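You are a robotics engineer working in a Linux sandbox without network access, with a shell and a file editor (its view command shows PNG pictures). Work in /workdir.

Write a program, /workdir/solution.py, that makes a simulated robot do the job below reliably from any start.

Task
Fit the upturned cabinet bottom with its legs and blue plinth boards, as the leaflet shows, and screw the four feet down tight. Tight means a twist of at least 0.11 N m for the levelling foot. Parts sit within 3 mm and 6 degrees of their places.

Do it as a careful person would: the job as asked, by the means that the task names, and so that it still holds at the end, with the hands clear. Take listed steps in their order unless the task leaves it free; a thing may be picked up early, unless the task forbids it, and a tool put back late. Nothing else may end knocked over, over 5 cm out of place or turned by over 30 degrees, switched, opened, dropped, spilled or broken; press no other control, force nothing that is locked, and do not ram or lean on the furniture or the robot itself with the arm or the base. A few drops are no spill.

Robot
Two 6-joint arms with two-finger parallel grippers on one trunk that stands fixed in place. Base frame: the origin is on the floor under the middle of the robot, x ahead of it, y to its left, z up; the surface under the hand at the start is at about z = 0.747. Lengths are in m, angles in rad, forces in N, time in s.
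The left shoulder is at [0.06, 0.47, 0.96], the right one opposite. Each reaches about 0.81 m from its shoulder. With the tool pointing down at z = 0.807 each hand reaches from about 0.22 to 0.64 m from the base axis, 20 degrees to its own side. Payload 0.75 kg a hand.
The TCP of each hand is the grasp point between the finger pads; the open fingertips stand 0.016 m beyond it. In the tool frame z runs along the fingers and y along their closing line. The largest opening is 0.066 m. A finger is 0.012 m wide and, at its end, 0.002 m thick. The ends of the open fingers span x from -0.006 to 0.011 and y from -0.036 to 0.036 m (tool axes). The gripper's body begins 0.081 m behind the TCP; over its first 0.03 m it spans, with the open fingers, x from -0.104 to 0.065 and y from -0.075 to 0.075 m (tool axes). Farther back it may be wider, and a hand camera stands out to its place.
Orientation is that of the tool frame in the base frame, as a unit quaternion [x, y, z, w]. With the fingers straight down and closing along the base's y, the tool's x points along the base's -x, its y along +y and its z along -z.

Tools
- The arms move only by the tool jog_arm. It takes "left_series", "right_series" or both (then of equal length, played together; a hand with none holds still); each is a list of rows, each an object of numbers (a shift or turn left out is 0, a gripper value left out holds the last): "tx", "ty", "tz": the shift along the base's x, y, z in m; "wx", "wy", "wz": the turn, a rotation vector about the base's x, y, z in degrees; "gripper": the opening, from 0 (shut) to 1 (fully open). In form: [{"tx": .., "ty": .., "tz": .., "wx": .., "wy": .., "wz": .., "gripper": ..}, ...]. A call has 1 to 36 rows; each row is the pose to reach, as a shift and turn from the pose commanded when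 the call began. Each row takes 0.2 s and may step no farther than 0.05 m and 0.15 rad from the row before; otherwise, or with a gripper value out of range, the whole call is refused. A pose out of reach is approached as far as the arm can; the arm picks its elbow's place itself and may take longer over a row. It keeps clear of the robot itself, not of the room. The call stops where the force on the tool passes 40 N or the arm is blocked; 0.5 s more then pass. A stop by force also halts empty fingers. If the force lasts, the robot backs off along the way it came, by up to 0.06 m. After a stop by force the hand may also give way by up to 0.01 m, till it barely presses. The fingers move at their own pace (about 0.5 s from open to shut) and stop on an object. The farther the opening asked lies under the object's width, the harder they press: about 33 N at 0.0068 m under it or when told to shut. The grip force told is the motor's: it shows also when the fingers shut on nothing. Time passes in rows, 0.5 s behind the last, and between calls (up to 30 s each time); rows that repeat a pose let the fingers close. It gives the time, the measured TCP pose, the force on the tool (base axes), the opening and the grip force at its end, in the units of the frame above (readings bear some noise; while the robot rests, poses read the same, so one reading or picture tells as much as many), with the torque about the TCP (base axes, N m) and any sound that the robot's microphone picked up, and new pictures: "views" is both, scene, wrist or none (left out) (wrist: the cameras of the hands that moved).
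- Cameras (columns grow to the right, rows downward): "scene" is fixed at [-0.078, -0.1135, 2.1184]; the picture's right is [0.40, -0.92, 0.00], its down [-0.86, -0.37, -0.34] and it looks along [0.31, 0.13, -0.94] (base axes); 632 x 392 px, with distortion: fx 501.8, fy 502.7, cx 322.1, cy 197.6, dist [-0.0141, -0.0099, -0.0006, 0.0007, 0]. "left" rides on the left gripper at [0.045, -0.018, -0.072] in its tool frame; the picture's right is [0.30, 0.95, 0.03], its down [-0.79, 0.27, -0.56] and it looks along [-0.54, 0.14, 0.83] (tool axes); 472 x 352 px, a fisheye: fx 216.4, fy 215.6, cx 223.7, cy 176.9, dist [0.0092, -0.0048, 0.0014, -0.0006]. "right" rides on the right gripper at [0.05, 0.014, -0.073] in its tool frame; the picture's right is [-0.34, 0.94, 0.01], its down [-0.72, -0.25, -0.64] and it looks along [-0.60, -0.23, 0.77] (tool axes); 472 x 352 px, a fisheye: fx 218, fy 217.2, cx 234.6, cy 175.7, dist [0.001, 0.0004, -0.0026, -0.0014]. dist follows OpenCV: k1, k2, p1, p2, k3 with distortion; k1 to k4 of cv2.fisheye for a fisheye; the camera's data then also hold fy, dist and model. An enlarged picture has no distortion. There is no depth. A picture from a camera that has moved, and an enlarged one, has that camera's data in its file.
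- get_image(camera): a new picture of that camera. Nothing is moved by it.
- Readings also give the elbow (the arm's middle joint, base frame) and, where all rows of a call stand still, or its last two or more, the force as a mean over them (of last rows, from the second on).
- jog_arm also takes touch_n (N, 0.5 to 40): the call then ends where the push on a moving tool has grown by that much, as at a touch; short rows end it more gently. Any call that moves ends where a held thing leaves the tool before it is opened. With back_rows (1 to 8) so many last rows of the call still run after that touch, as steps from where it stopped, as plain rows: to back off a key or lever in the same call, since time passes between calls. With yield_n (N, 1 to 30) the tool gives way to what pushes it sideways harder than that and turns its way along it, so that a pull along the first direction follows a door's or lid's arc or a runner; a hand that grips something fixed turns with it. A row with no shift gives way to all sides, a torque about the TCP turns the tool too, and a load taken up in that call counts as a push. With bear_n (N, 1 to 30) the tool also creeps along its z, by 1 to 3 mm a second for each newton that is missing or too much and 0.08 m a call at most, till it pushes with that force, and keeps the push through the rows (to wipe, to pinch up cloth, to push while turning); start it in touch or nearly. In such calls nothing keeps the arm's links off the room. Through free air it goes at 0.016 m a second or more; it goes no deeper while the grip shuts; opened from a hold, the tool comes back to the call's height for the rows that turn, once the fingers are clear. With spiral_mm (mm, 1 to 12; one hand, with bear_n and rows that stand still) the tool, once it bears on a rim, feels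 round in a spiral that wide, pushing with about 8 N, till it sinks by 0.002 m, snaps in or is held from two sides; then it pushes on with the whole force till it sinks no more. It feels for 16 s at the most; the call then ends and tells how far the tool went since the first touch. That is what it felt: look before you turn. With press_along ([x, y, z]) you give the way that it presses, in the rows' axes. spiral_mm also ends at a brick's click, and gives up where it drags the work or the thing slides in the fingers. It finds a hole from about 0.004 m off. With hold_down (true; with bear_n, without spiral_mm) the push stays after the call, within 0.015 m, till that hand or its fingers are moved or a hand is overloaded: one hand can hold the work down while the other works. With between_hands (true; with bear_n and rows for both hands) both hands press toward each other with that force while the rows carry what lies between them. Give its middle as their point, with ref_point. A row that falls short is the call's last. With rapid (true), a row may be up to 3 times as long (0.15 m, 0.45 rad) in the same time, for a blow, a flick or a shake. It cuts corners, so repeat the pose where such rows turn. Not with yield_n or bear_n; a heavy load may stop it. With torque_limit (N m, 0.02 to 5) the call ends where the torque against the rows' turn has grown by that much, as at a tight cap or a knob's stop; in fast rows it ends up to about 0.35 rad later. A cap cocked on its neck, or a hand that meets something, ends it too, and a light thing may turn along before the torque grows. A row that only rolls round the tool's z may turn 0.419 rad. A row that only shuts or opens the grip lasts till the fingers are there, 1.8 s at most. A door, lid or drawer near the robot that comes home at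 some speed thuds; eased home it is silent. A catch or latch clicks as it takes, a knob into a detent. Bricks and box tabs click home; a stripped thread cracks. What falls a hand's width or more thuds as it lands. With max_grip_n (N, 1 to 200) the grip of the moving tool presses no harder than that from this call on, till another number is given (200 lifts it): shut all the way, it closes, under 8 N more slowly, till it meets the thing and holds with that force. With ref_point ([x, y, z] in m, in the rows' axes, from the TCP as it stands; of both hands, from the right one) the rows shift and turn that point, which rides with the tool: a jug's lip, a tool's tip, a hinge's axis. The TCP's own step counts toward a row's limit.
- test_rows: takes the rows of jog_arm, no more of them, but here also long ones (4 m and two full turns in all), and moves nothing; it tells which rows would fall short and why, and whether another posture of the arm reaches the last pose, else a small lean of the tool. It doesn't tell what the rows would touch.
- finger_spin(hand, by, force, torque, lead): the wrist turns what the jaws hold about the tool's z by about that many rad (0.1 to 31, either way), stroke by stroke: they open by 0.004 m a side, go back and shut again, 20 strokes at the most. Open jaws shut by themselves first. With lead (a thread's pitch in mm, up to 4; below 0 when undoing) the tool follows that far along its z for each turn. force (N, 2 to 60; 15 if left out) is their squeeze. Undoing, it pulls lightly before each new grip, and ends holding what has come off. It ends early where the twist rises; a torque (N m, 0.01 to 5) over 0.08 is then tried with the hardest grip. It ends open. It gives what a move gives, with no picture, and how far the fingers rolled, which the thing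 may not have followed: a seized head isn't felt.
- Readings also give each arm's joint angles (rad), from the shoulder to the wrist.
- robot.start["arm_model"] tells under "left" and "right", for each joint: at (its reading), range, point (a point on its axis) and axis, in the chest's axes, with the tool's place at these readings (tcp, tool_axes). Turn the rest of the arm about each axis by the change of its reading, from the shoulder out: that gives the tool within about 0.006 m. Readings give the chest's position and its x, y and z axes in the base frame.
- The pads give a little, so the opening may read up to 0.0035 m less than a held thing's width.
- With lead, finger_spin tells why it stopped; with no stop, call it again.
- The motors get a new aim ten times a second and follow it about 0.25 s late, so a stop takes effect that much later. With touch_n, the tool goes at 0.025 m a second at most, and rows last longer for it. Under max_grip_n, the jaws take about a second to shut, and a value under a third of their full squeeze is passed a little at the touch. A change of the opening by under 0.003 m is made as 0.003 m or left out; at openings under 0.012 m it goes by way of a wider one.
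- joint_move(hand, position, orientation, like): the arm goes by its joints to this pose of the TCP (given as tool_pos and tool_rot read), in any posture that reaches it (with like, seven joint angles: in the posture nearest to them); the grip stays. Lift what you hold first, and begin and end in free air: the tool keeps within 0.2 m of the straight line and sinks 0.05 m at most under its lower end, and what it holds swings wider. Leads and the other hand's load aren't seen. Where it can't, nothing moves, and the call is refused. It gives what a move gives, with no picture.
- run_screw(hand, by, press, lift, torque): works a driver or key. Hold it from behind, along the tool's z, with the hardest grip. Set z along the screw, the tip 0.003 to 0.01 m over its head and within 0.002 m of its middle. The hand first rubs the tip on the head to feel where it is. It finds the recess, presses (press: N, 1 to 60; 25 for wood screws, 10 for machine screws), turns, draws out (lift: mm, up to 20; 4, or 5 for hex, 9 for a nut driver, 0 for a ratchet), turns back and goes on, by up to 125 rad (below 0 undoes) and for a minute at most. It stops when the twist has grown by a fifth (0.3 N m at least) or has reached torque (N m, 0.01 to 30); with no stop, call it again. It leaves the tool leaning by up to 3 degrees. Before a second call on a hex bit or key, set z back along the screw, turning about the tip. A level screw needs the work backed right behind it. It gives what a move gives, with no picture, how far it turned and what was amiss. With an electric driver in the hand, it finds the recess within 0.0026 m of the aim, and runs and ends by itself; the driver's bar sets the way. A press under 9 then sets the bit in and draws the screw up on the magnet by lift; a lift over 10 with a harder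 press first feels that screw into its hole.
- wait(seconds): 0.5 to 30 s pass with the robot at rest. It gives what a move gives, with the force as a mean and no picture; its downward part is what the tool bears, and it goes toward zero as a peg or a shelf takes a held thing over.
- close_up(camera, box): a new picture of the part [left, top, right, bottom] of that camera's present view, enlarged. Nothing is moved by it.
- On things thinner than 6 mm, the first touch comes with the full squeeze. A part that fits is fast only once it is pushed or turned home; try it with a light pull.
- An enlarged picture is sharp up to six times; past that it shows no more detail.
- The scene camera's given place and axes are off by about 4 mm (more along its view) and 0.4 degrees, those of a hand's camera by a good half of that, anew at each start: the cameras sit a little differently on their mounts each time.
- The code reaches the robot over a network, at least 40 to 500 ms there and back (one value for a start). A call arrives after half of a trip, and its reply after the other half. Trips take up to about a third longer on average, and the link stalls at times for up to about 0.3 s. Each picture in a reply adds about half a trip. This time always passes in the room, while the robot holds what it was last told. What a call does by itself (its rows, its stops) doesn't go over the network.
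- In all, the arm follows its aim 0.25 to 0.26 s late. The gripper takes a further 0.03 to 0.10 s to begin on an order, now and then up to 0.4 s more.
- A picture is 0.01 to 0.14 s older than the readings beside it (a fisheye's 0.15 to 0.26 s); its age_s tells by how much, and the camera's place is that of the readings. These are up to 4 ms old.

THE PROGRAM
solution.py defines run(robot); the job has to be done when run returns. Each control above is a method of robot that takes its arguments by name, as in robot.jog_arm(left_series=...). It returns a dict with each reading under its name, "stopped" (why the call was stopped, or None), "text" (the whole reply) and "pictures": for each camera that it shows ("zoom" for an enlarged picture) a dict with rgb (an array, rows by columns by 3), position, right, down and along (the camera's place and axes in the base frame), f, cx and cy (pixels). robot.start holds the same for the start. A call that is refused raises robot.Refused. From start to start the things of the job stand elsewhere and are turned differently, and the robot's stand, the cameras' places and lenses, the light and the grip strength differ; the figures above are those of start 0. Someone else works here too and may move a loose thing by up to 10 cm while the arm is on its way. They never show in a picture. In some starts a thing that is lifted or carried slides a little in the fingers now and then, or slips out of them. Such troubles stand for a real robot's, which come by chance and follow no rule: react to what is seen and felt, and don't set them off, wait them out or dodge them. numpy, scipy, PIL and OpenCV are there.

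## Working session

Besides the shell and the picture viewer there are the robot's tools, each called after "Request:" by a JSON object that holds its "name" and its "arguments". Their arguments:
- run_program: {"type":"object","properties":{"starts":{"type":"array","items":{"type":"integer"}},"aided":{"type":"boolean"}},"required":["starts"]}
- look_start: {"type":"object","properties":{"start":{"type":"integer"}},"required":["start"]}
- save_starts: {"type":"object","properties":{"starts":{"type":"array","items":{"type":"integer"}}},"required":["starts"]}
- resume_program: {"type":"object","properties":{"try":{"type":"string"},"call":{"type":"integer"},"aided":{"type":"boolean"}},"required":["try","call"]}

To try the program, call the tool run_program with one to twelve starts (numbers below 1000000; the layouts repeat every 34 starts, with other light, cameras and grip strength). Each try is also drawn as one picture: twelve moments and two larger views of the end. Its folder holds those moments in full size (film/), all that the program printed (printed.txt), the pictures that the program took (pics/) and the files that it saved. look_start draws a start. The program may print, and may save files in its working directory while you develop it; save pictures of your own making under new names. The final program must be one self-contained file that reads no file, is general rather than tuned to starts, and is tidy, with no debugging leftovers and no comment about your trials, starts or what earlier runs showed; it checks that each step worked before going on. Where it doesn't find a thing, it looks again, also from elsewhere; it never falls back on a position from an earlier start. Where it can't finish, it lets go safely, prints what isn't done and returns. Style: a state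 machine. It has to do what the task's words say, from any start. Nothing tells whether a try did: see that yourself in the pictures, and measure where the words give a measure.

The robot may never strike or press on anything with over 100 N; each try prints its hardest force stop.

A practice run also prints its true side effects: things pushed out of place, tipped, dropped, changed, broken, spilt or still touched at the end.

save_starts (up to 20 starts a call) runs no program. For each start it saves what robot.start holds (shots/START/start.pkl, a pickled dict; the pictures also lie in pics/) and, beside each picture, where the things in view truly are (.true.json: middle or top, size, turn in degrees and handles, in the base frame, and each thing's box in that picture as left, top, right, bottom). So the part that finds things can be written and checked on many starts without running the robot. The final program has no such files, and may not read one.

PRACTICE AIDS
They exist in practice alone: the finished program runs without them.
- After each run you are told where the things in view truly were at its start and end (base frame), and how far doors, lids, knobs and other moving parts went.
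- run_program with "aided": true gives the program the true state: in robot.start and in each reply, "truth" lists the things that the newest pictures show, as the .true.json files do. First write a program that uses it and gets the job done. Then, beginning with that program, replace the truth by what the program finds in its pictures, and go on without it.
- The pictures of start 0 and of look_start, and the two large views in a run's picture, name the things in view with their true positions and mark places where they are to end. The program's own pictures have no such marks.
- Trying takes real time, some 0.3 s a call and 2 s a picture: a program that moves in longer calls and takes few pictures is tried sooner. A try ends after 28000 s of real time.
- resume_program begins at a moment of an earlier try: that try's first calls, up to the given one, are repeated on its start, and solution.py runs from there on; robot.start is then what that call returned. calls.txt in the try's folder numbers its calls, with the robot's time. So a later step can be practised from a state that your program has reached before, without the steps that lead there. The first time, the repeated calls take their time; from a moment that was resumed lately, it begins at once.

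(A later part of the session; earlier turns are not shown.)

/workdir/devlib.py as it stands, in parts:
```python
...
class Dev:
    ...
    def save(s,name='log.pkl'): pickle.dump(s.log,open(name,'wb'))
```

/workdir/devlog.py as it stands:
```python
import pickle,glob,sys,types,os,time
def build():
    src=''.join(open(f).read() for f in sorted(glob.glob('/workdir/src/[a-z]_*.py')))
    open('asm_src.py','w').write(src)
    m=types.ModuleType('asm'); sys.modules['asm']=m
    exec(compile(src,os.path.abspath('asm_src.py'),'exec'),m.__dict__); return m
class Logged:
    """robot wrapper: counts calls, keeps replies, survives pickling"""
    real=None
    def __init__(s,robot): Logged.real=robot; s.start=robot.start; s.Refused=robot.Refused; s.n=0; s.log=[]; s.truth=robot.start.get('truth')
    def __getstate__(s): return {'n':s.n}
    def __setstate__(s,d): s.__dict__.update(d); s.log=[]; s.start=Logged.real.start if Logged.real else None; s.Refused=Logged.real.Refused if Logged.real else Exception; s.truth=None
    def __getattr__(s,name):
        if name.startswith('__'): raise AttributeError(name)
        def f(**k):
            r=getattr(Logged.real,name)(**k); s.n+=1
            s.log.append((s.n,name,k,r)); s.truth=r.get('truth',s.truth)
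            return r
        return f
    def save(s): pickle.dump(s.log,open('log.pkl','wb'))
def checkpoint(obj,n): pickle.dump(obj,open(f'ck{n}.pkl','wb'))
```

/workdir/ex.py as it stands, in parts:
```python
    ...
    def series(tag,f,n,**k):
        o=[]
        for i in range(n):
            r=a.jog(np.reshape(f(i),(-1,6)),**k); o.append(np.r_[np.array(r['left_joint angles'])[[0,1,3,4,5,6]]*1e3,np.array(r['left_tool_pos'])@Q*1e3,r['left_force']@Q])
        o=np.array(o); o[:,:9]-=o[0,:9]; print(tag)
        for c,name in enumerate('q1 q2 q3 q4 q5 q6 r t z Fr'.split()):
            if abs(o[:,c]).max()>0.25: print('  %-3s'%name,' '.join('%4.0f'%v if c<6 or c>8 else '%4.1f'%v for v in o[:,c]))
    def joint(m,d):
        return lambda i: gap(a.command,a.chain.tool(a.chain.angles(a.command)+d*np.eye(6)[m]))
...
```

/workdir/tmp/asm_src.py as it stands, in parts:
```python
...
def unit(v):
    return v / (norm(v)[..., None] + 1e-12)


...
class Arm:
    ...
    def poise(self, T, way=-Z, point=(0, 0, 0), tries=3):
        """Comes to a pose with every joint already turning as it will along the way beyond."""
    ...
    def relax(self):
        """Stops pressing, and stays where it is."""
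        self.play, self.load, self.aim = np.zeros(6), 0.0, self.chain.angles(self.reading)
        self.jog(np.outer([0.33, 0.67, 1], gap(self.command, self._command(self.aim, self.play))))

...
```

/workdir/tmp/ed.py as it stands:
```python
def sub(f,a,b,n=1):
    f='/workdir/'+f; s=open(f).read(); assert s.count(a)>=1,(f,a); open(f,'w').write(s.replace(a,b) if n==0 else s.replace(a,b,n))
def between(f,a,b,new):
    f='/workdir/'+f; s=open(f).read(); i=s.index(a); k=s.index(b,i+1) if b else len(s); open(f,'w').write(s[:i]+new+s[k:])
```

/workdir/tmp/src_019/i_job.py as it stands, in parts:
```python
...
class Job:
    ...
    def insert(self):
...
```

```bash
cd /workdir && cat runs/025_start0/out.txt
```

```text
spin +-10
  q5     0    0    0    0    2    2    4    4    4    4    4    4    4    4
  r    0.0 -0.1 -0.1 -0.1 -0.2 -0.2 -0.6 -0.6 -0.7 -0.7 -0.6 -0.6 -0.6 -0.6
  Fr    -7   -3   -3   -3   -4   -5   -9   -9   -6   -6   -9   -9   -5   -5
spin 2
  q2     0    0    0    0    0    0    0    0    0    0    0    0    0    0    4    4    4    4    4    7
  q3     0    0    0    0    0    0    0    0    0    0    1    1    1    1    1    1    1    1    1    1
  q4     0    0    0    0   -1   -1   -1   -1   -1   -3   -3   -3   -3   -3   -5   -5   -5   -5   -5   -5
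  q5     0    0    0    0    0    0    0    0    0    0   -1   -1    0    0    4    4    4    4    4    4
  q6     0    0    0    0    0    0    0    0    0   11   11   11   11   11   23   23   23   23   23   23
  r    0.0  0.0  0.0 -0.1 -0.0 -0.0 -0.0 -0.0 -0.1 -0.2 -0.6 -0.9 -1.1 -1.1 -1.8 -1.8 -1.6 -1.6 -1.6 -2.0
  t    0.0  0.0  0.0  0.1  0.4  0.4  0.4  0.4  0.4  0.7  0.9  1.0  0.9  0.9  1.3  1.3  1.3  1.3  1.3  1.2
  z    0.0  0.0  0.0  0.0 -0.1 -0.1 -0.1 -0.1 -0.1 -0.3 -0.8 -1.4 -1.4 -1.4 -2.8 -2.8 -2.8 -2.8 -2.8 -4.7
  Fr     2    2    2    2    2    2    1    2    1    1    3   -2   -1   -2   -6   -6   -0   -4   -4   -9
spin 40
  q2     0    0    2    0    6    6    6    6    6    6    6    6    7    7
  q3     0    0    0    0    0    0    0    0    0    0    0    0   -2   -2
  q4     0    0   -1   -1   -3    0    0   -5   -1   -1   -1   -1   -1   -3
  q5     0   -3    0   -2    4    0    5    4    0    2    9    4   11    4
  q6     0   38   82  122  162  197  237  283  319  359  398  441  478  520
  r    0.0  0.5 -0.2  0.3 -1.1 -0.3 -1.3 -0.9 -0.1 -0.8 -1.7 -0.6 -1.9 -0.3
  t    0.0  0.0  0.4  0.4  0.8  0.1 -0.0  1.1  0.2  0.2  0.4  0.6  0.6  0.7
  z    0.0 -0.3 -0.4 -0.4 -2.4 -2.6 -2.5 -2.5 -2.5 -2.5 -2.7 -2.9 -3.1 -3.0
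  Fr    -4    3   -4    1   -7   -1   -4   -2   -4   -5  -10   -2  -11   -3
spin 10 x3 rows
  q1     0   -2   -2   -2   -2   -2   -2   -2   -2   -2   -2   -2   -2   -2
  q2     0    3    5    5    5    5    5    5    5    5    5    5    5    5
  q4     0    4    2    2    2    2    2    2    2    2    2    2    2    2
  q5     0    5    7    7    7    7    5    5    5    5    5    5    5    5
  q6     0    3   14   24   33   42   57   66   75   83   96  104  117  127
  r    0.0 -1.0 -1.4 -1.4 -1.4 -1.4 -1.0 -1.0 -1.0 -1.0 -1.1 -1.1 -1.1 -1.1
  t    0.0  0.6  0.8  0.8  0.8  0.8  0.8  0.8  0.8  0.8  0.9  0.9  0.9  0.9
  z    0.0 -1.8 -3.4 -3.4 -3.4 -3.4 -3.4 -3.4 -3.4 -3.4 -3.4 -3.4 -3.4 -3.4
  Fr     1   -3   -3   -2   -2   -2   -2   -2   -3   -3    1    1    1    1
tang .5
  q1     0   -2   -2   -3   -3   -5   -7   -7   -9   -9  -10  -10  -12  -12  -14  -14  -16  -16  -16  -17
  q2     0    0    0    2    2    2    2    2    2    2    2    2    2    2    2    2    2    2    2    2
  q3     0    3    3    3    3    3    3    3    3    3    3    3    3    3    3    1    1    1    1    1
  q4     0    0   -1   -1   -1   -1   -1   -1   -1   -1   -1   -1   -1   -1   -1   -1   -1   -1   -1   -1
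  q5     0   -2   -2   -2   -2    0    0    0    0    0    0    0    0    0    0    0    0    0    0    0
  q6     0   -2   -2   -2   -2   -4   -5   -5   -5   -7   -9   -9   -9  -11  -12  -12  -14  -14  -16  -16
  r    0.0 -0.6 -0.7 -0.8 -0.8 -1.0 -1.0 -0.7 -0.8 -0.7 -0.7 -0.8 -0.7 -0.8 -0.8 -0.8 -0.8 -0.8 -0.8 -0.8
  t    0.0  1.4  1.6  1.9  2.2  2.9  3.6  4.3  4.6  5.2  5.8  6.2  6.3  6.8  7.2  7.7  8.2  8.7  9.1  9.5
  z    0.0 -0.7 -0.8 -1.8 -1.9 -1.8 -1.8 -1.8 -1.8 -2.0 -2.0 -1.9 -1.9 -1.9 -1.9 -1.9 -1.7 -1.7 -1.9 -1.9
  Fr     2    1    1   -1    2   -2   -1   -1   -1   -1    1    0    0    0    1    1    0    0    0   -0
tang 3
  q1     0   -7  -12  -18  -24  -30  -35  -40  -45  -51  -58  -65
  q2     0    1    5    5    5    5    5    5    7    8   10   10
  q3     0    1    0    0    0    0    0    0    0    0   -2   -6
  q5     0    0    0    0    2    2    2    4    5    5    5    9
  q6     0   -5  -12  -17  -24  -28  -33  -40  -47  -50  -55  -62
  r    0.0 -0.1 -0.7 -0.8 -0.9 -1.2 -1.2 -1.3 -2.1 -2.2 -2.3 -2.4
  t    0.0  3.4  5.8  8.6 12.3 15.2 17.8 20.6 23.8 26.1 29.7 33.4
  z    0.0 -0.9 -2.4 -2.2 -2.4 -2.8 -2.9 -2.7 -3.4 -4.3 -4.8 -3.9
  Fr     1   -1   -5   -3   -6   -2   -2   -2   -9  -10  -11  -11
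rad .3
  q2     0    0    4    4    5    5    9    9    9    9   12   16   16   19   19   21   21   21   21   21
  q3     0    0    0    0    0    0   -2   -2   -2   -2   -7  -14  -16  -18  -19  -23  -23  -23  -23  -23
  q5     0    0    0    0    0    0    5    5    5    5    7   12   12   12   12   14   14   14   14   14
  q6     0    0    0    0    0    0    2    0    0    0    0    2    2    2    2    2    2    2    2    2
  r    0.0  0.0 -0.3 -0.3 -0.7 -0.7 -1.6 -1.6 -1.6 -1.6 -0.5  0.3  0.3  0.5  1.1  1.4  1.4  1.4  1.4  1.4
  z    0.0  0.0 -2.1 -2.1 -3.1 -3.2 -4.6 -4.6 -4.6 -4.6 -4.9 -4.1 -4.0 -5.0 -5.0 -5.3 -5.3 -5.3 -5.3 -5.3
  Fr     2    2   -4   -3   -5   -6  -12  -11  -11  -10  -12  -12   -7  -12  -12  -12  -12  -11  -12  -12
rad -.3
  q1     0    0    0   -2   -2   -2   -2   -2   -2   -2   -2   -2   -2   -2   -2   -2   -2   -2   -2   -2
  q2     0    0    0   -2   -2   -2   -2   -2   -2   -2   -2   -2   -2   -2   -2   -2   -2   -2   -2   -2
  q3     0    0    4    7    7    7   11   18   19   19   19   19   19   25   25   25   25   32   32   40
  q5     0    0   -2   -3   -3   -3   -5   -7   -7   -9   -9   -9   -9  -12  -12  -12  -12  -16  -16  -19
  r    0.0 -0.1 -1.1 -1.4 -1.4 -1.4 -2.0 -3.5 -3.6 -3.5 -3.5 -3.5 -3.5 -4.4 -4.4 -4.4 -4.4 -5.3 -5.3 -7.2
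  z    0.0  0.0 -1.2 -1.8 -1.8 -1.8 -3.1 -5.2 -5.3 -5.4 -5.5 -5.5 -5.5 -7.0 -7.0 -7.0 -7.0 -9.2 -9.2 -11.5
  Fr     2    2    3    4    3    4    5    7    6    7    7    6    6    7    7    8    8    8    9   11
down 1
  q1     0    0   -2   -2   -2   -2   -2   -2   -2   -2   -2   -2   -2   -2   -2   -2   -2   -2   -2   -2
  q2     0    2    4    4    4    4    4    5    5    7    7   11   11   11   11   14   14   16   16   18
  q3     0    2    2    7   12   12   16   16   19   19   19   23   23   28   31   31   31   31   38   38
  q5     0   -3   -3   -8  -14  -17  -21  -22  -26  -28  -29  -33  -35  -38  -42  -43  -45  -47  -52  -54
  q6     0    0   -2   -2   -2   -2   -2   -2   -4   -4   -4   -4   -4   -4   -4   -4   -4   -4   -4   -4
  r    0.0  0.2  0.2 -0.4 -0.6 -0.3 -0.4  0.1 -0.3 -0.1 -0.1  0.2  0.1 -0.5 -0.9 -0.6 -0.4 -0.1 -0.8 -0.5
  t    0.0 -0.1  0.4  0.6  0.3  1.2  1.1  1.1  1.2  1.3  1.1  1.0  1.3  1.1  1.3  1.2  1.2  1.1  1.2  1.3
  z    0.0 -0.8 -2.1 -3.8 -5.1 -5.6 -6.4 -7.2 -8.3 -8.9 -9.5 -11.3 -12.2 -13.4 -14.8 -16.1 -16.4 -17.4 -19.1 -19.8
  Fr     2    1    1    2    2    1    2    2    2    2    2    1    2    2    2    0    1    1    3   -0
down 3
  q2     0    2    5    7   12   14   16   18   21   25   26   33   33   39
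  q3     0    5    9   17   17   26   31   38   45   49   58   58   66   66
  q5     0   -9  -16  -24  -30  -42  -49  -56  -68  -75  -84  -89 -101 -106
  r    0.0  0.2  0.3 -0.3  0.3  0.3  0.2 -0.4 -0.5 -0.4 -1.0 -0.6 -1.2 -0.7
  t    0.0  0.1 -0.2 -0.1 -0.2 -0.0 -0.1 -0.0 -0.2 -0.1 -0.3 -0.2 -0.2 -0.1
  z    0.0 -3.0 -5.9 -8.6 -11.5 -15.2 -17.8 -20.6 -24.3 -27.0 -30.8 -33.6 -36.8 -40.0
  Fr     3    2    2    2    3    2    2    2    2    2    2    2    1    1
pitch 2
  q1     0    0    0    0    0    0    0   -1   -1   -1   -1   -1   -1   -1   -1   -1   -1   -1   -1   -1
  q2     0    2    2    2    2    9    9    9   11   13   13   13   18   18   18   23   23   23   28   28
  q3     0    0    0    0    0  -11  -13  -13  -14  -18  -18  -18  -28  -28  -28  -37  -37  -37  -48  -48
  q5     0    0    0    0    0   12   12   12   19   21   21   21   31   31   31   42   42   42   52   52
  q6     0    0    0    0    0    0    0   -2   -2   -2   -2   -2   -2   -2   -2   -2   -2   -2   -2   -2
  r    0.0 -0.1 -0.1 -0.1 -0.1  0.3  0.3  0.2 -0.8 -0.2 -0.2 -0.2 -0.3 -0.3 -0.3 -0.1 -0.1 -0.1 -0.3 -0.3
  t    0.0 -0.1 -0.1 -0.1 -0.1 -0.0 -0.0  0.5  0.8  0.9  0.9  0.9  0.8  0.8  0.8  0.8  0.8  0.8  0.8  0.8
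  z    0.0  0.0  0.0  0.0  0.0 -0.4 -0.3 -0.3 -0.6 -0.7 -0.7 -0.7 -0.5 -0.5 -0.5 -0.4 -0.4 -0.4 -0.5 -0.5
  Fr   -12  -12  -12  -12  -11  -12  -12   -7  -11  -10   -9   -9  -11  -11  -11  -13  -12  -10  -13  -11
bend
  q1     0    0    0    0   -2   -4   -4   -4   -4   -4   -4   -4   -4   -4   -4   -4   -4   -4   -4   -4
  q2     0    0    0    0    1    1    3    3    3    3    3    3    3    3    3    3    3    3    3    3
  q3     0    6    6    6    6    6    6    6    6    6    9    9    9    9    9    9    9    9    9    9
  q4     0    0   -2   -2    1    1    0    0    0    0    0   -2   -2   -2   -2   -2   -4   -4   -4   -4
  q5     0   -2    0    0    8    8   17   17   15   15   17   22   22   22   22   22   33   33   36   36
  q6     0    0    0    0   -4   -4   -4   -4   -4   -4   -4   -4   -4   -4   -4   -4   -4   -4   -4   -4
  r    0.0 -1.1 -1.5 -1.5 -3.0 -3.2 -4.8 -4.8 -4.8 -4.8 -5.6 -7.0 -7.1 -7.1 -7.1 -7.1 -9.0 -9.0 -9.7 -9.8
  t    0.0  0.0  0.4  0.4  0.8  1.0  1.3  1.2  1.3  1.3  1.4  1.8  1.8  1.8  1.8  1.8  2.0  2.0  2.0  1.9
  z    0.0 -1.7 -1.7 -1.7 -2.5 -2.6 -3.1 -3.1 -3.1 -3.1 -4.0 -4.0 -4.0 -4.0 -4.0 -4.0 -4.2 -4.5 -4.3 -4.3
  Fr     2    2   -0   -1   -5    2   -7   -7   -1    3   -3   -7    0   -3   -3    3   -9  -10   -8   -7
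```

```bash
cd /workdir && python - <<'EOF'
import sys; sys.path.insert(0,'tmp')
from ed import *
between('ex.py',"    series('spin +-10'","    R.save()","""    def centre(): a.poise(T,tries=1); a.relax(); a.jog(np.zeros((3,6)))
    o=unit((T[:3,3]-a.chain.shoulder)*[1,1,0]); t=np.cross(Z,o)
    centre(); series('spin 2 x4',lambda i:[np.r_[0,0,0,0,0,0.002]]*4,16)
    centre(); series('bend x2',lambda i:[joint(4,0.002)(i)]*2,16)
    centre(); series('bend x4',lambda i:[joint(4,0.002)(i)]*4,16)
    centre(); series('bend wiggle z',lambda i:joint(4,0.002)(i)+np.outer([1,-1,1,0],np.r_[0,0,0.5*MM,0,0,0]),16)
    centre(); series('bend wiggle t',lambda i:joint(4,0.002)(i)+np.outer([1,-1,1,0],np.r_[1.1*MM*t,0,0,0]),16)
    centre(); series('roll x4',lambda i:[joint(3,0.002)(i)]*4,16)
    centre(); series('spin 40 x2',lambda i:[np.r_[0,0,0,0,0,0.04]]*2,12)
    centre(); series('spin 40 x4',lambda i:[np.r_[0,0,0,0,0,0.04]]*4,12)
    centre(); series('bend / tiny z',lambda i:joint(4,0.004)(i) if i%3==0 else np.r_[0,0,0.2*MM*(-1)**(i%3),0,0,0],21)
    centre(); series('z +- ',lambda i:np.r_[0,0,0.5*MM*(1 if (i+4)%16<8 else -1),0,0,0],20)
""")
EOF
```

```text
(no output)
```

Request:
{"name": "run_program", "arguments": {"starts": [0]}}

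```text
start 0: the program ran to its end; ended at 232 s after 193 calls; force stops 0; side effects: none; picture: runs/026_start0/film.png
truly, at the start (base frame, m): leg socket middle [0.515, 0.449, 0.77], turned -85.0 degrees; square leg middle [0.553, 0.06, 0.794], turned -92.0 degrees; leg socket middle [0.305, 0.131, 0.778], turned -99.0 degrees; square leg middle [0.278, 0.242, 0.794], turned 98.0 degrees; leg socket middle [0.515, -0.21, 0.777], turned -133.0 degrees; square leg middle [0.515, -0.136, 0.794], turned 154.0 degrees; leg socket middle [0.267, -0.027, 0.778], turned 163.0 degrees; square leg middle [0.469, -0.136, 0.796], turned 81.0 degrees; long plinth board middle [0.463, 0.269, 0.794], turned -18.0 degrees; short plinth board middle [0.288, -0.247, 0.794], turned 171.0 degrees; long plinth board middle [0.431, 0.355, 0.794], turned -12.0 degrees; short plinth board middle [0.446, -0.273, 0.794], turned 171.0 degrees; levelling foot middle [0.264, -0.175, 0.776], turned -137.0 degrees; levelling foot middle [0.329, -0.185, 0.776], turned -9.0 degrees; levelling foot middle [0.297, -0.287, 0.772], turned -29.0 degrees; levelling foot middle [0.293, 0.055, 0.772], turned 106.0 degrees
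truly, at the end (base frame, m): leg socket middle [0.515, 0.449, 0.77], turned -85.0 degrees; square leg middle [0.553, 0.06, 0.794], turned -92.0 degrees; leg socket middle [0.305, 0.131, 0.778], turned -99.0 degrees; square leg middle [0.278, 0.242, 0.794], turned 98.0 degrees; leg socket middle [0.515, -0.21, 0.777], turned -133.0 degrees; square leg middle [0.515, -0.136, 0.794], turned 154.0 degrees; leg socket middle [0.267, -0.027, 0.778], turned 163.0 degrees; square leg middle [0.469, -0.136, 0.796], turned 81.0 degrees; long plinth board middle [0.463, 0.269, 0.794], turned -18.0 degrees; short plinth board middle [0.288, -0.247, 0.794], turned 171.0 degrees; long plinth board middle [0.431, 0.355, 0.794], turned -12.0 degrees; short plinth board middle [0.446, -0.273, 0.794], turned 171.0 degrees; levelling foot middle [0.264, -0.175, 0.776], turned -137.0 degrees; levelling foot middle [0.329, -0.185, 0.776], turned -9.0 degrees; levelling foot middle [0.297, -0.287, 0.772], turned -29.0 degrees; levelling foot middle [0.293, 0.055, 0.772], turned 106.0 degrees
```

```bash
cd /workdir && cat runs/026_start0/out.txt
```

```text
spin 2 x4
  q3     0    0    0   -2   -2   -2   -2   -2   -4   -4   -4   -4   -4   -4   -4   -4
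  q4     0    0    0    0    0    0    0    0    5    5    5    3    3    3    3    3
  q5     0    0    0    0   -2   -2   -2   -2    2    2    2    0    0    0   -5   -7
  q6     0    0    1    3    3    3    3    3    8    8    8   21   21   21   24   24
  r    0.0  0.0  0.1  0.4  0.5  0.5  0.5  0.5  0.4  0.3  0.4  0.6  0.5  0.5  1.7  1.9
  t    0.0  0.0 -0.0  0.0  0.0  0.0  0.0  0.0 -0.8 -0.7 -0.8 -0.6 -0.5 -0.5 -0.5 -0.6
  z    0.0  0.0  0.0  0.5  0.5  0.5  0.5  0.5  0.6  0.6  0.6  0.6  0.6  0.6  0.5  0.5
  Fr    -8   -8   -1   -8   -1   -1   -0   -1   -8   -5   -6   -7   -6   -6    4    2
bend x2
  q3     0    0    0    2    0    0    0    0    0    0    0    0    0    0    0    0
  q5     0    0    0   -2   16   16   16   12   12   24   24   24   24   24   22   35
  r    0.0  0.0  0.0 -0.4 -3.3 -3.3 -3.3 -2.8 -2.8 -4.8 -5.0 -5.0 -4.8 -4.8 -4.6 -6.9
  z    0.0  0.0  0.0 -0.7 -0.5 -0.5 -0.5 -0.5 -0.5  0.0  0.1  0.1  0.1  0.1  0.0  0.1
  Fr    -2    5    4    9   -7   -6   -3    4    3   -9  -10   -6   -2    2    5   -7
bend x4
  q2     0    0    0    2    2    2    2    2    2    0    2    2    0    2    0    0
  q3     0    9    9    9    9    9    9    9    9    9    9    9    9    9    9    9
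  q4     0   -2   -2    2    2    2    0    0    0    0    0    0    0   -2   -2   -2
  q5     0   -2   -2    8    8    8   15   15   15   15   22   22   21   27   27   27
  q6     0    0    0   -1   -1   -1   -1   -1   -1   -1   -1   -1   -1   -1   -1   -1
  r    0.0 -2.1 -2.1 -4.4 -4.4 -4.4 -5.8 -5.8 -5.8 -5.8 -7.0 -7.0 -6.9 -8.2 -8.2 -8.2
  t    0.0  0.5  0.5 -0.2 -0.2 -0.2 -0.2 -0.2 -0.2 -0.2  0.4  0.4  0.5  0.7  0.7  0.7
  z    0.0 -2.8 -2.8 -2.7 -2.7 -2.7 -2.8 -2.8 -2.8 -2.8 -2.7 -2.7 -2.7 -2.8 -2.8 -2.8
  Fr     8    3    6   -5   -1   -1   -4   -5   -2    5   -2   -2    7   -1    6    6
bend wiggle z
  q3     0    0    0    0    0    0    0    2    2    2    2    2    2    2    2    2
  q5     0   -2   -5   -5   -7    3    3    9    9    5    5   16   16   16   16   26
  r    0.0  0.1  1.1  1.1  1.2 -0.8 -0.8 -1.9 -1.9 -1.6 -1.5 -3.5 -3.5 -3.5 -3.5 -5.3
  z    0.0  0.0  0.0  0.0 -0.3 -0.2 -0.2 -0.4 -0.4 -0.5 -0.5 -0.5 -0.5 -0.5 -0.5 -0.5
  Fr   -10   -4    4    6    6   -2   -2   -9   -3    5    3   -7   -3   -1   -0   -9
bend wiggle t
  q2     0   -1   -1   -1    0    0   -1   -1   -1   -1    0   -1    0   -1   -1   -1
  q3     0    1    0    1   -6   -6   -6   -6   -6   -6   -6   -6   -6   -6   -2   -2
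  q5     0   -1   -1   -1   13   13    7    7   11   11   18   18   25   25   21   21
  r    0.0  0.0  0.1  0.2 -1.2 -1.2 -0.2 -0.2 -1.1 -1.2 -2.3 -2.5 -3.6 -3.7 -3.7 -3.7
  t    0.0  0.0 -0.0 -0.4 -0.2 -0.2 -0.2 -0.2 -0.4 -0.3 -0.3 -0.3 -0.2 -0.2 -0.2 -0.2
  z    0.0  0.0  0.0  0.0  1.6  1.6  1.7  1.7  1.6  1.6  1.8  1.8  1.8  1.8  0.9  0.9
  Fr   -10   -2   -4    2   -7   -5    7    3   -2    3   -1    1   -6    1   -0    5
roll x4
  q3     0    1    1    5    5    5    5    5    5    5    5    5    5    5    5    5
  q4     0    0    0    0    0  -14  -14  -14  -14  -14  -14  -16  -26  -26  -26  -26
  q5     0   -4   -4   -5   -5    0    0    0    0    0   -2   -2   -4   -4   -4   -4
  r    0.0  0.2  0.2 -0.4 -0.4 -1.2 -1.2 -1.2 -1.2 -1.2 -1.2 -1.2 -0.5 -0.5 -0.5 -0.5
  t    0.0  0.3  0.3  0.3  0.3  3.0  3.0  3.0  3.0  3.0  2.9  3.3  5.0  5.0  5.0  5.0
  z    0.0 -0.4 -0.4 -1.5 -1.5 -1.3 -1.3 -1.3 -1.3 -1.3 -1.3 -1.3 -1.3 -1.3 -1.3 -1.3
  Fr     4    7    7   10    9   -3    4    4    4    1    8    6    6    6    6    5
spin 40 x2
  q1     0    0    0    0    0    0    0    0    2    2    2    2
  q4     0   -4   -5   -5   -7  -10   -9  -12  -16  -12  -16  -17
  q5     0   -1   -5    4    2    2    4    4    2    6    6    6
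  q6     0   42   78  118  164  204  241  284  328  359  408  445
  r    0.0  0.2  0.9 -0.8 -0.5 -0.5 -0.8 -0.9 -0.5 -1.1 -1.1 -1.2
  t    0.0  0.3  0.8  0.9  1.4  1.8  1.4  1.9  1.6  1.0  1.5  1.5
  Fr     0    2    7   -1    1   -4   -6   -9   -1   -5   -4   -2
spin 40 x4
  q1     0    0    0    0    0    0    0    0    2    2    2    4
  q2     0    0    0    0    0    0   -1    0    0    0    0    0
  q3     0    0    0   -2   -2   -4   -4   -4   -4   -4   -4   -4
  q4     0   -2   -5   -7   -7   -9   -7  -11  -12  -16  -16  -19
  q5     0    2    4    0    7    0   -1    7    7    7    9    9
  q6     0   47   80  123  164  205  246  288  326  370  408  452
  r    0.0 -0.3 -0.7  0.6 -0.5  0.9  1.3 -0.2 -0.2 -0.2 -0.7 -0.6
  t    0.0  0.4  0.9  1.2  1.3  1.6  1.4  1.5  1.7  1.8  1.7  1.3
  z    0.0  0.0  0.0  0.5  0.7  1.2  1.2  1.1  1.2  1.2  1.2  1.0
  Fr    -2   -7   -7    2   -7    2    6   -0   -0    0   -3   -7
bend / tiny z
  q3     0    0    0    1    1    1   -2   -2   -2   -2   -2   -2   -2   -2   -2   -2   -2   -2   -2   -2   -2
  q5     0    0    0    0    0    0   14   14   14   14   14   14   13   11   11   18   18   18   18   18   18
  r    0.0  0.0  0.0  0.2  0.2  0.2 -2.1 -2.1 -2.1 -2.1 -2.1 -2.1 -1.6 -1.6 -1.6 -2.8 -2.8 -2.8 -2.8 -2.8 -2.8
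  z    0.0  0.0  0.0 -0.1 -0.1 -0.1  1.1  1.2  1.1  1.1  1.1  1.1  1.1  1.1  1.1  1.2  1.2  1.2  1.0  1.0  1.0
  Fr    -2   -2   -4    5    5    6   -8   -8    0   -0   -0    1    6    5    6   -1    1    1    3    3    3
z +- 
  q3     0    0    0    0    0    0    0    0    0    0    0    0    0    0    0    0    2    2    2    0
  q5     0    0    0    0    0    0    0    0    0    0   -4   -4   -4   -4   -4   -4   -4   -4   -4    0
  r    0.0  0.0  0.0  0.0  0.0  0.0  0.1  0.1  0.1  0.1  0.5  0.7  0.7  0.7  0.7  0.7  0.6  0.6  0.6 -0.1
  Fr     5    5    4    5    5    4    1    1   -1    1    3    6    5    5    1    8    9    9    8    2
```

```bash
cd /workdir && ls && wc -l src/*.py && cat dev.py && cat tmp/ed.py
```

```text
__pycache__
camlib.py
dev.py
devarm.py
devlib.py
devlog.py
dv.py
ex.py
lg.py
off.py
pics
runs
sh.py
shots
solution.py
src
start0
tmp
tr.py
  175 src/a_geom.py
  191 src/b_shapes.py
  241 src/c_vision.py
  155 src/d_kin.py
  248 src/e_arm.py
  203 src/f_plan.py
  215 src/g_find.py
  133 src/h_kit.py
  456 src/i_job.py
 2017 total
import sys; sys.path.insert(0,'/workdir')
import devlog,pickle,time,traceback
asm=devlog.build(); globals().update({k:v for k,v in asm.__dict__.items() if not k.startswith('__')})
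from PIL import Image
np.set_printoptions(precision=2,suppress=True,linewidth=200)
exec(open('/workdir/dv.py').read().split('np.set_printoptions')[1].split('\n',1)[1])
U=np.array([1e3]*3+[57.3]*3)
def _slim(v):
    d=dict(v.__dict__); d.pop('maps',None); d.pop('tone',None); d.pop('paints',None); return d
def _fat(v,d):
    v.__dict__.update(d); v.tone=cv2.GaussianBlur(v.rgb.astype(np.float32),(0,0),0.7)
View.__getstate__=_slim; View.__setstate__=_fat
# ---- tracing
LOG=[]
def say(*a):
    LOG.append(' '.join(str(x) for x in a)); open('trace.txt','a').write(LOG[-1]+'\n')
def f1(v): return '['+' '.join('%.1f'%x for x in v)+']'
class G: j=None; R=None; k=0; snaps=True
_search=asm.search
def search_(shape,T,views,spread,others=Solids(),**k):
    f=_search(shape,T,views,spread,others,**k); j=G.j
    if j is None: return f
    name=next((n for n,s in j.kit.shapes.items() if s is shape),'work'); piv=at(T,shape.middle) if name!='work' else j.arm.T[:3,3]
    say('     see',name,'%.2f'%f.score,f.count,f1(gap(T,f.T,piv)*U),'#%d'%G.R.n); G.k+=1
    if G.snaps and name!='panel': Image.fromarray(overlay(views[-1],[(shape,f.T,(0,255,0) if name=='work' else (255,0,0))],z=2,others=others)).save('s%03d_%d_%s.jpg'%(G.R.n,G.k,name),quality=80)
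    return f
asm.search=search_
def wrap_(cls,name,show):
    f=getattr(cls,name)
    def g(self,*a,**k):
        r=f(self,*a,**k)
        if G.j is not None: show(self,r,*a,**k)
        return r
    g.__name__=name; setattr(cls,name,g)
def extra(r): return ' | '.join(l for l in r['text'].split('\n') if not l.startswith(('left_','right_','chest','truth','clock','stops so far')) and 'joints allow' not in l)[:250]
def _jog(a,r,*x,**k):
    if r['stopped'] or extra(r): say('     !! #%d'%G.R.n,extra(r)[:150])
wrap_(Arm,'jog',_jog)
wrap_(Arm,'grip',lambda a,r,w,**k:say('    grip %.1f -> %.1f'%(w*1e3,a.width*1e3),'F',f1(a.force),f1(gap(G.j.part.T@G.j.move.grasp,a.T)*U) if w==0 and a.held is None else ''))
def _off(j,goal): return f1(np.kron(np.eye(2),j.kit.P[:3,:3].T)@j.offset(goal)*U)
wrap_(Job,'hover',lambda j,r,goal,h:say('    hover %.1f'%(h*1e3),_off(j,goal),'F',f1(j.arm.force),'#%d'%G.R.n))
wrap_(Job,'line_up',lambda j,r,goal:say('    line_up',_off(j,goal),'#%d'%G.R.n))
wrap_(Job,'sight_opening',lambda j,r,v:say('    opening',f1(np.kron(np.eye(2),j.kit.P[:3,:3].T)@gap(j.move.goal,r,at(j.move.goal,j.leads.mean(0)))*U)))
wrap_(Job,'press',lambda j,r,goal,force,step,stop=0:say('    press %.0f to %.1f'%(force,stop*1e3),_off(j,goal),'F',f1(j.arm.force),'load %.1f #%d'%(j.arm.load,G.R.n)))
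wrap_(Arm,'wind',lambda a,r,poses,*x,**k:say('    wind %d'%(4*len(poses)),'left',f1(gap(poses[-1],a.T)*U),'F',f1(a.force),'M',a.torque,'w%.1f'%(a.width*1e3),'h %.1f'%(G.j.offset(G.j.move.goal)[2]*1e3)))
wrap_(Arm,'gauge',lambda a,r:say('    gauge',a.side,r,f1(gap(a.told_mount,a.calibration.mount)*U)))
def _find(s,r,w):
    tr=[t for t in (G.R.truth or []) if t['name'] in KIND]; o=[]
    for p in r:
        c=s.kit.middle(p); o.append('%s %.1f (%d,%d,%d) t%.0f'%(p.kind,p.evidence,*(c*1e3),np.arccos(min(1,p.T[2,2]))/DEG))
    say('    found',{k:v for k,v in w.items() if v},'; '.join(o))
wrap_(Scout,'find',_find)
def drive(robot,ck=None,until=None,patch=None,cap=4200,stall=700):
    t0=time.time()
    if ck:
        devlog.Logged.real=robot; R,j,name=pickle.load(open('/workdir/runs/'+ck,'rb')); state=getattr(j,name,None)
    else:
        R=devlog.Logged(robot); j=Job(R); state=j.gauge
    G.j,G.R=j,R; counts={}; mark=(-1,0)
    if patch: state=patch(j) or state
    try:
        while state:
            name=state.__name__; counts[name]=counts.get(name,0)+1
            if name in('choose','enter','inspect'): pickle.dump((R,j,name),open('ck%d.pkl'%R.n,'wb'))
            info=''
            if name=='approach':
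                m=j.move; lean=lambda T:np.arccos(min(1,-(T@m.grasp)[2,2]))/DEG
                info='%s %s cost %.1f final %s lean %.0f/%.0f at %s'%(j.slot.name,m.arm.side,m.cost,m.final,lean(j.part.T),lean(m.goal),f1(j.kit.middle(j.part)*1e3))
            say('%s #%d t=%.0f real=%.0f'%(name.upper(),R.n,j.arm.clock,time.time()-t0),info)
            if until and until(j,name): break
            nd=sum(s.done for s in j.kit.slots)
            if nd!=mark[0]: mark=(nd,time.time())
            if time.time()-t0>cap or time.time()-mark[1]>stall*(1+(nd>11)): print('DEV ABORT',name,R.n); break
            state=state()
            if name=='verify': say('    misfit',f1(j.kit.misfit(j.slot,j.part.T)*U),j.slot.done)
    except Exception: traceback.print_exc(file=sys.stdout)
    print(sum(s.done for s in j.kit.slots),'done',counts,'real %.0f'%(time.time()-t0))
    R.save(); return j
def oldpatch(j):
    old=j.kit; kit=j.kit=Kit(); kit.settle(old.P,old.k); kit.loose=old.loose
    for a,b in zip(kit.slots,old.slots):
        a.done=b.done
        if b is j.slot: j.slot=a
    for a in j.arms.values():
        a.told_mount=a.calibration.mount; a.aim=a.chain.angles(a.reading)
    j.arm.jog(np.zeros((1,6)))
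    return j.enter
def sub(f,a,b,n=1):
    f='/workdir/'+f; s=open(f).read(); assert s.count(a)>=1,(f,a); open(f,'w').write(s.replace(a,b) if n==0 else s.replace(a,b,n))
def between(f,a,b,new):
    f='/workdir/'+f; s=open(f).read(); i=s.index(a); k=s.index(b,i+1) if b else len(s); open(f,'w').write(s[:i]+new+s[k:])
```

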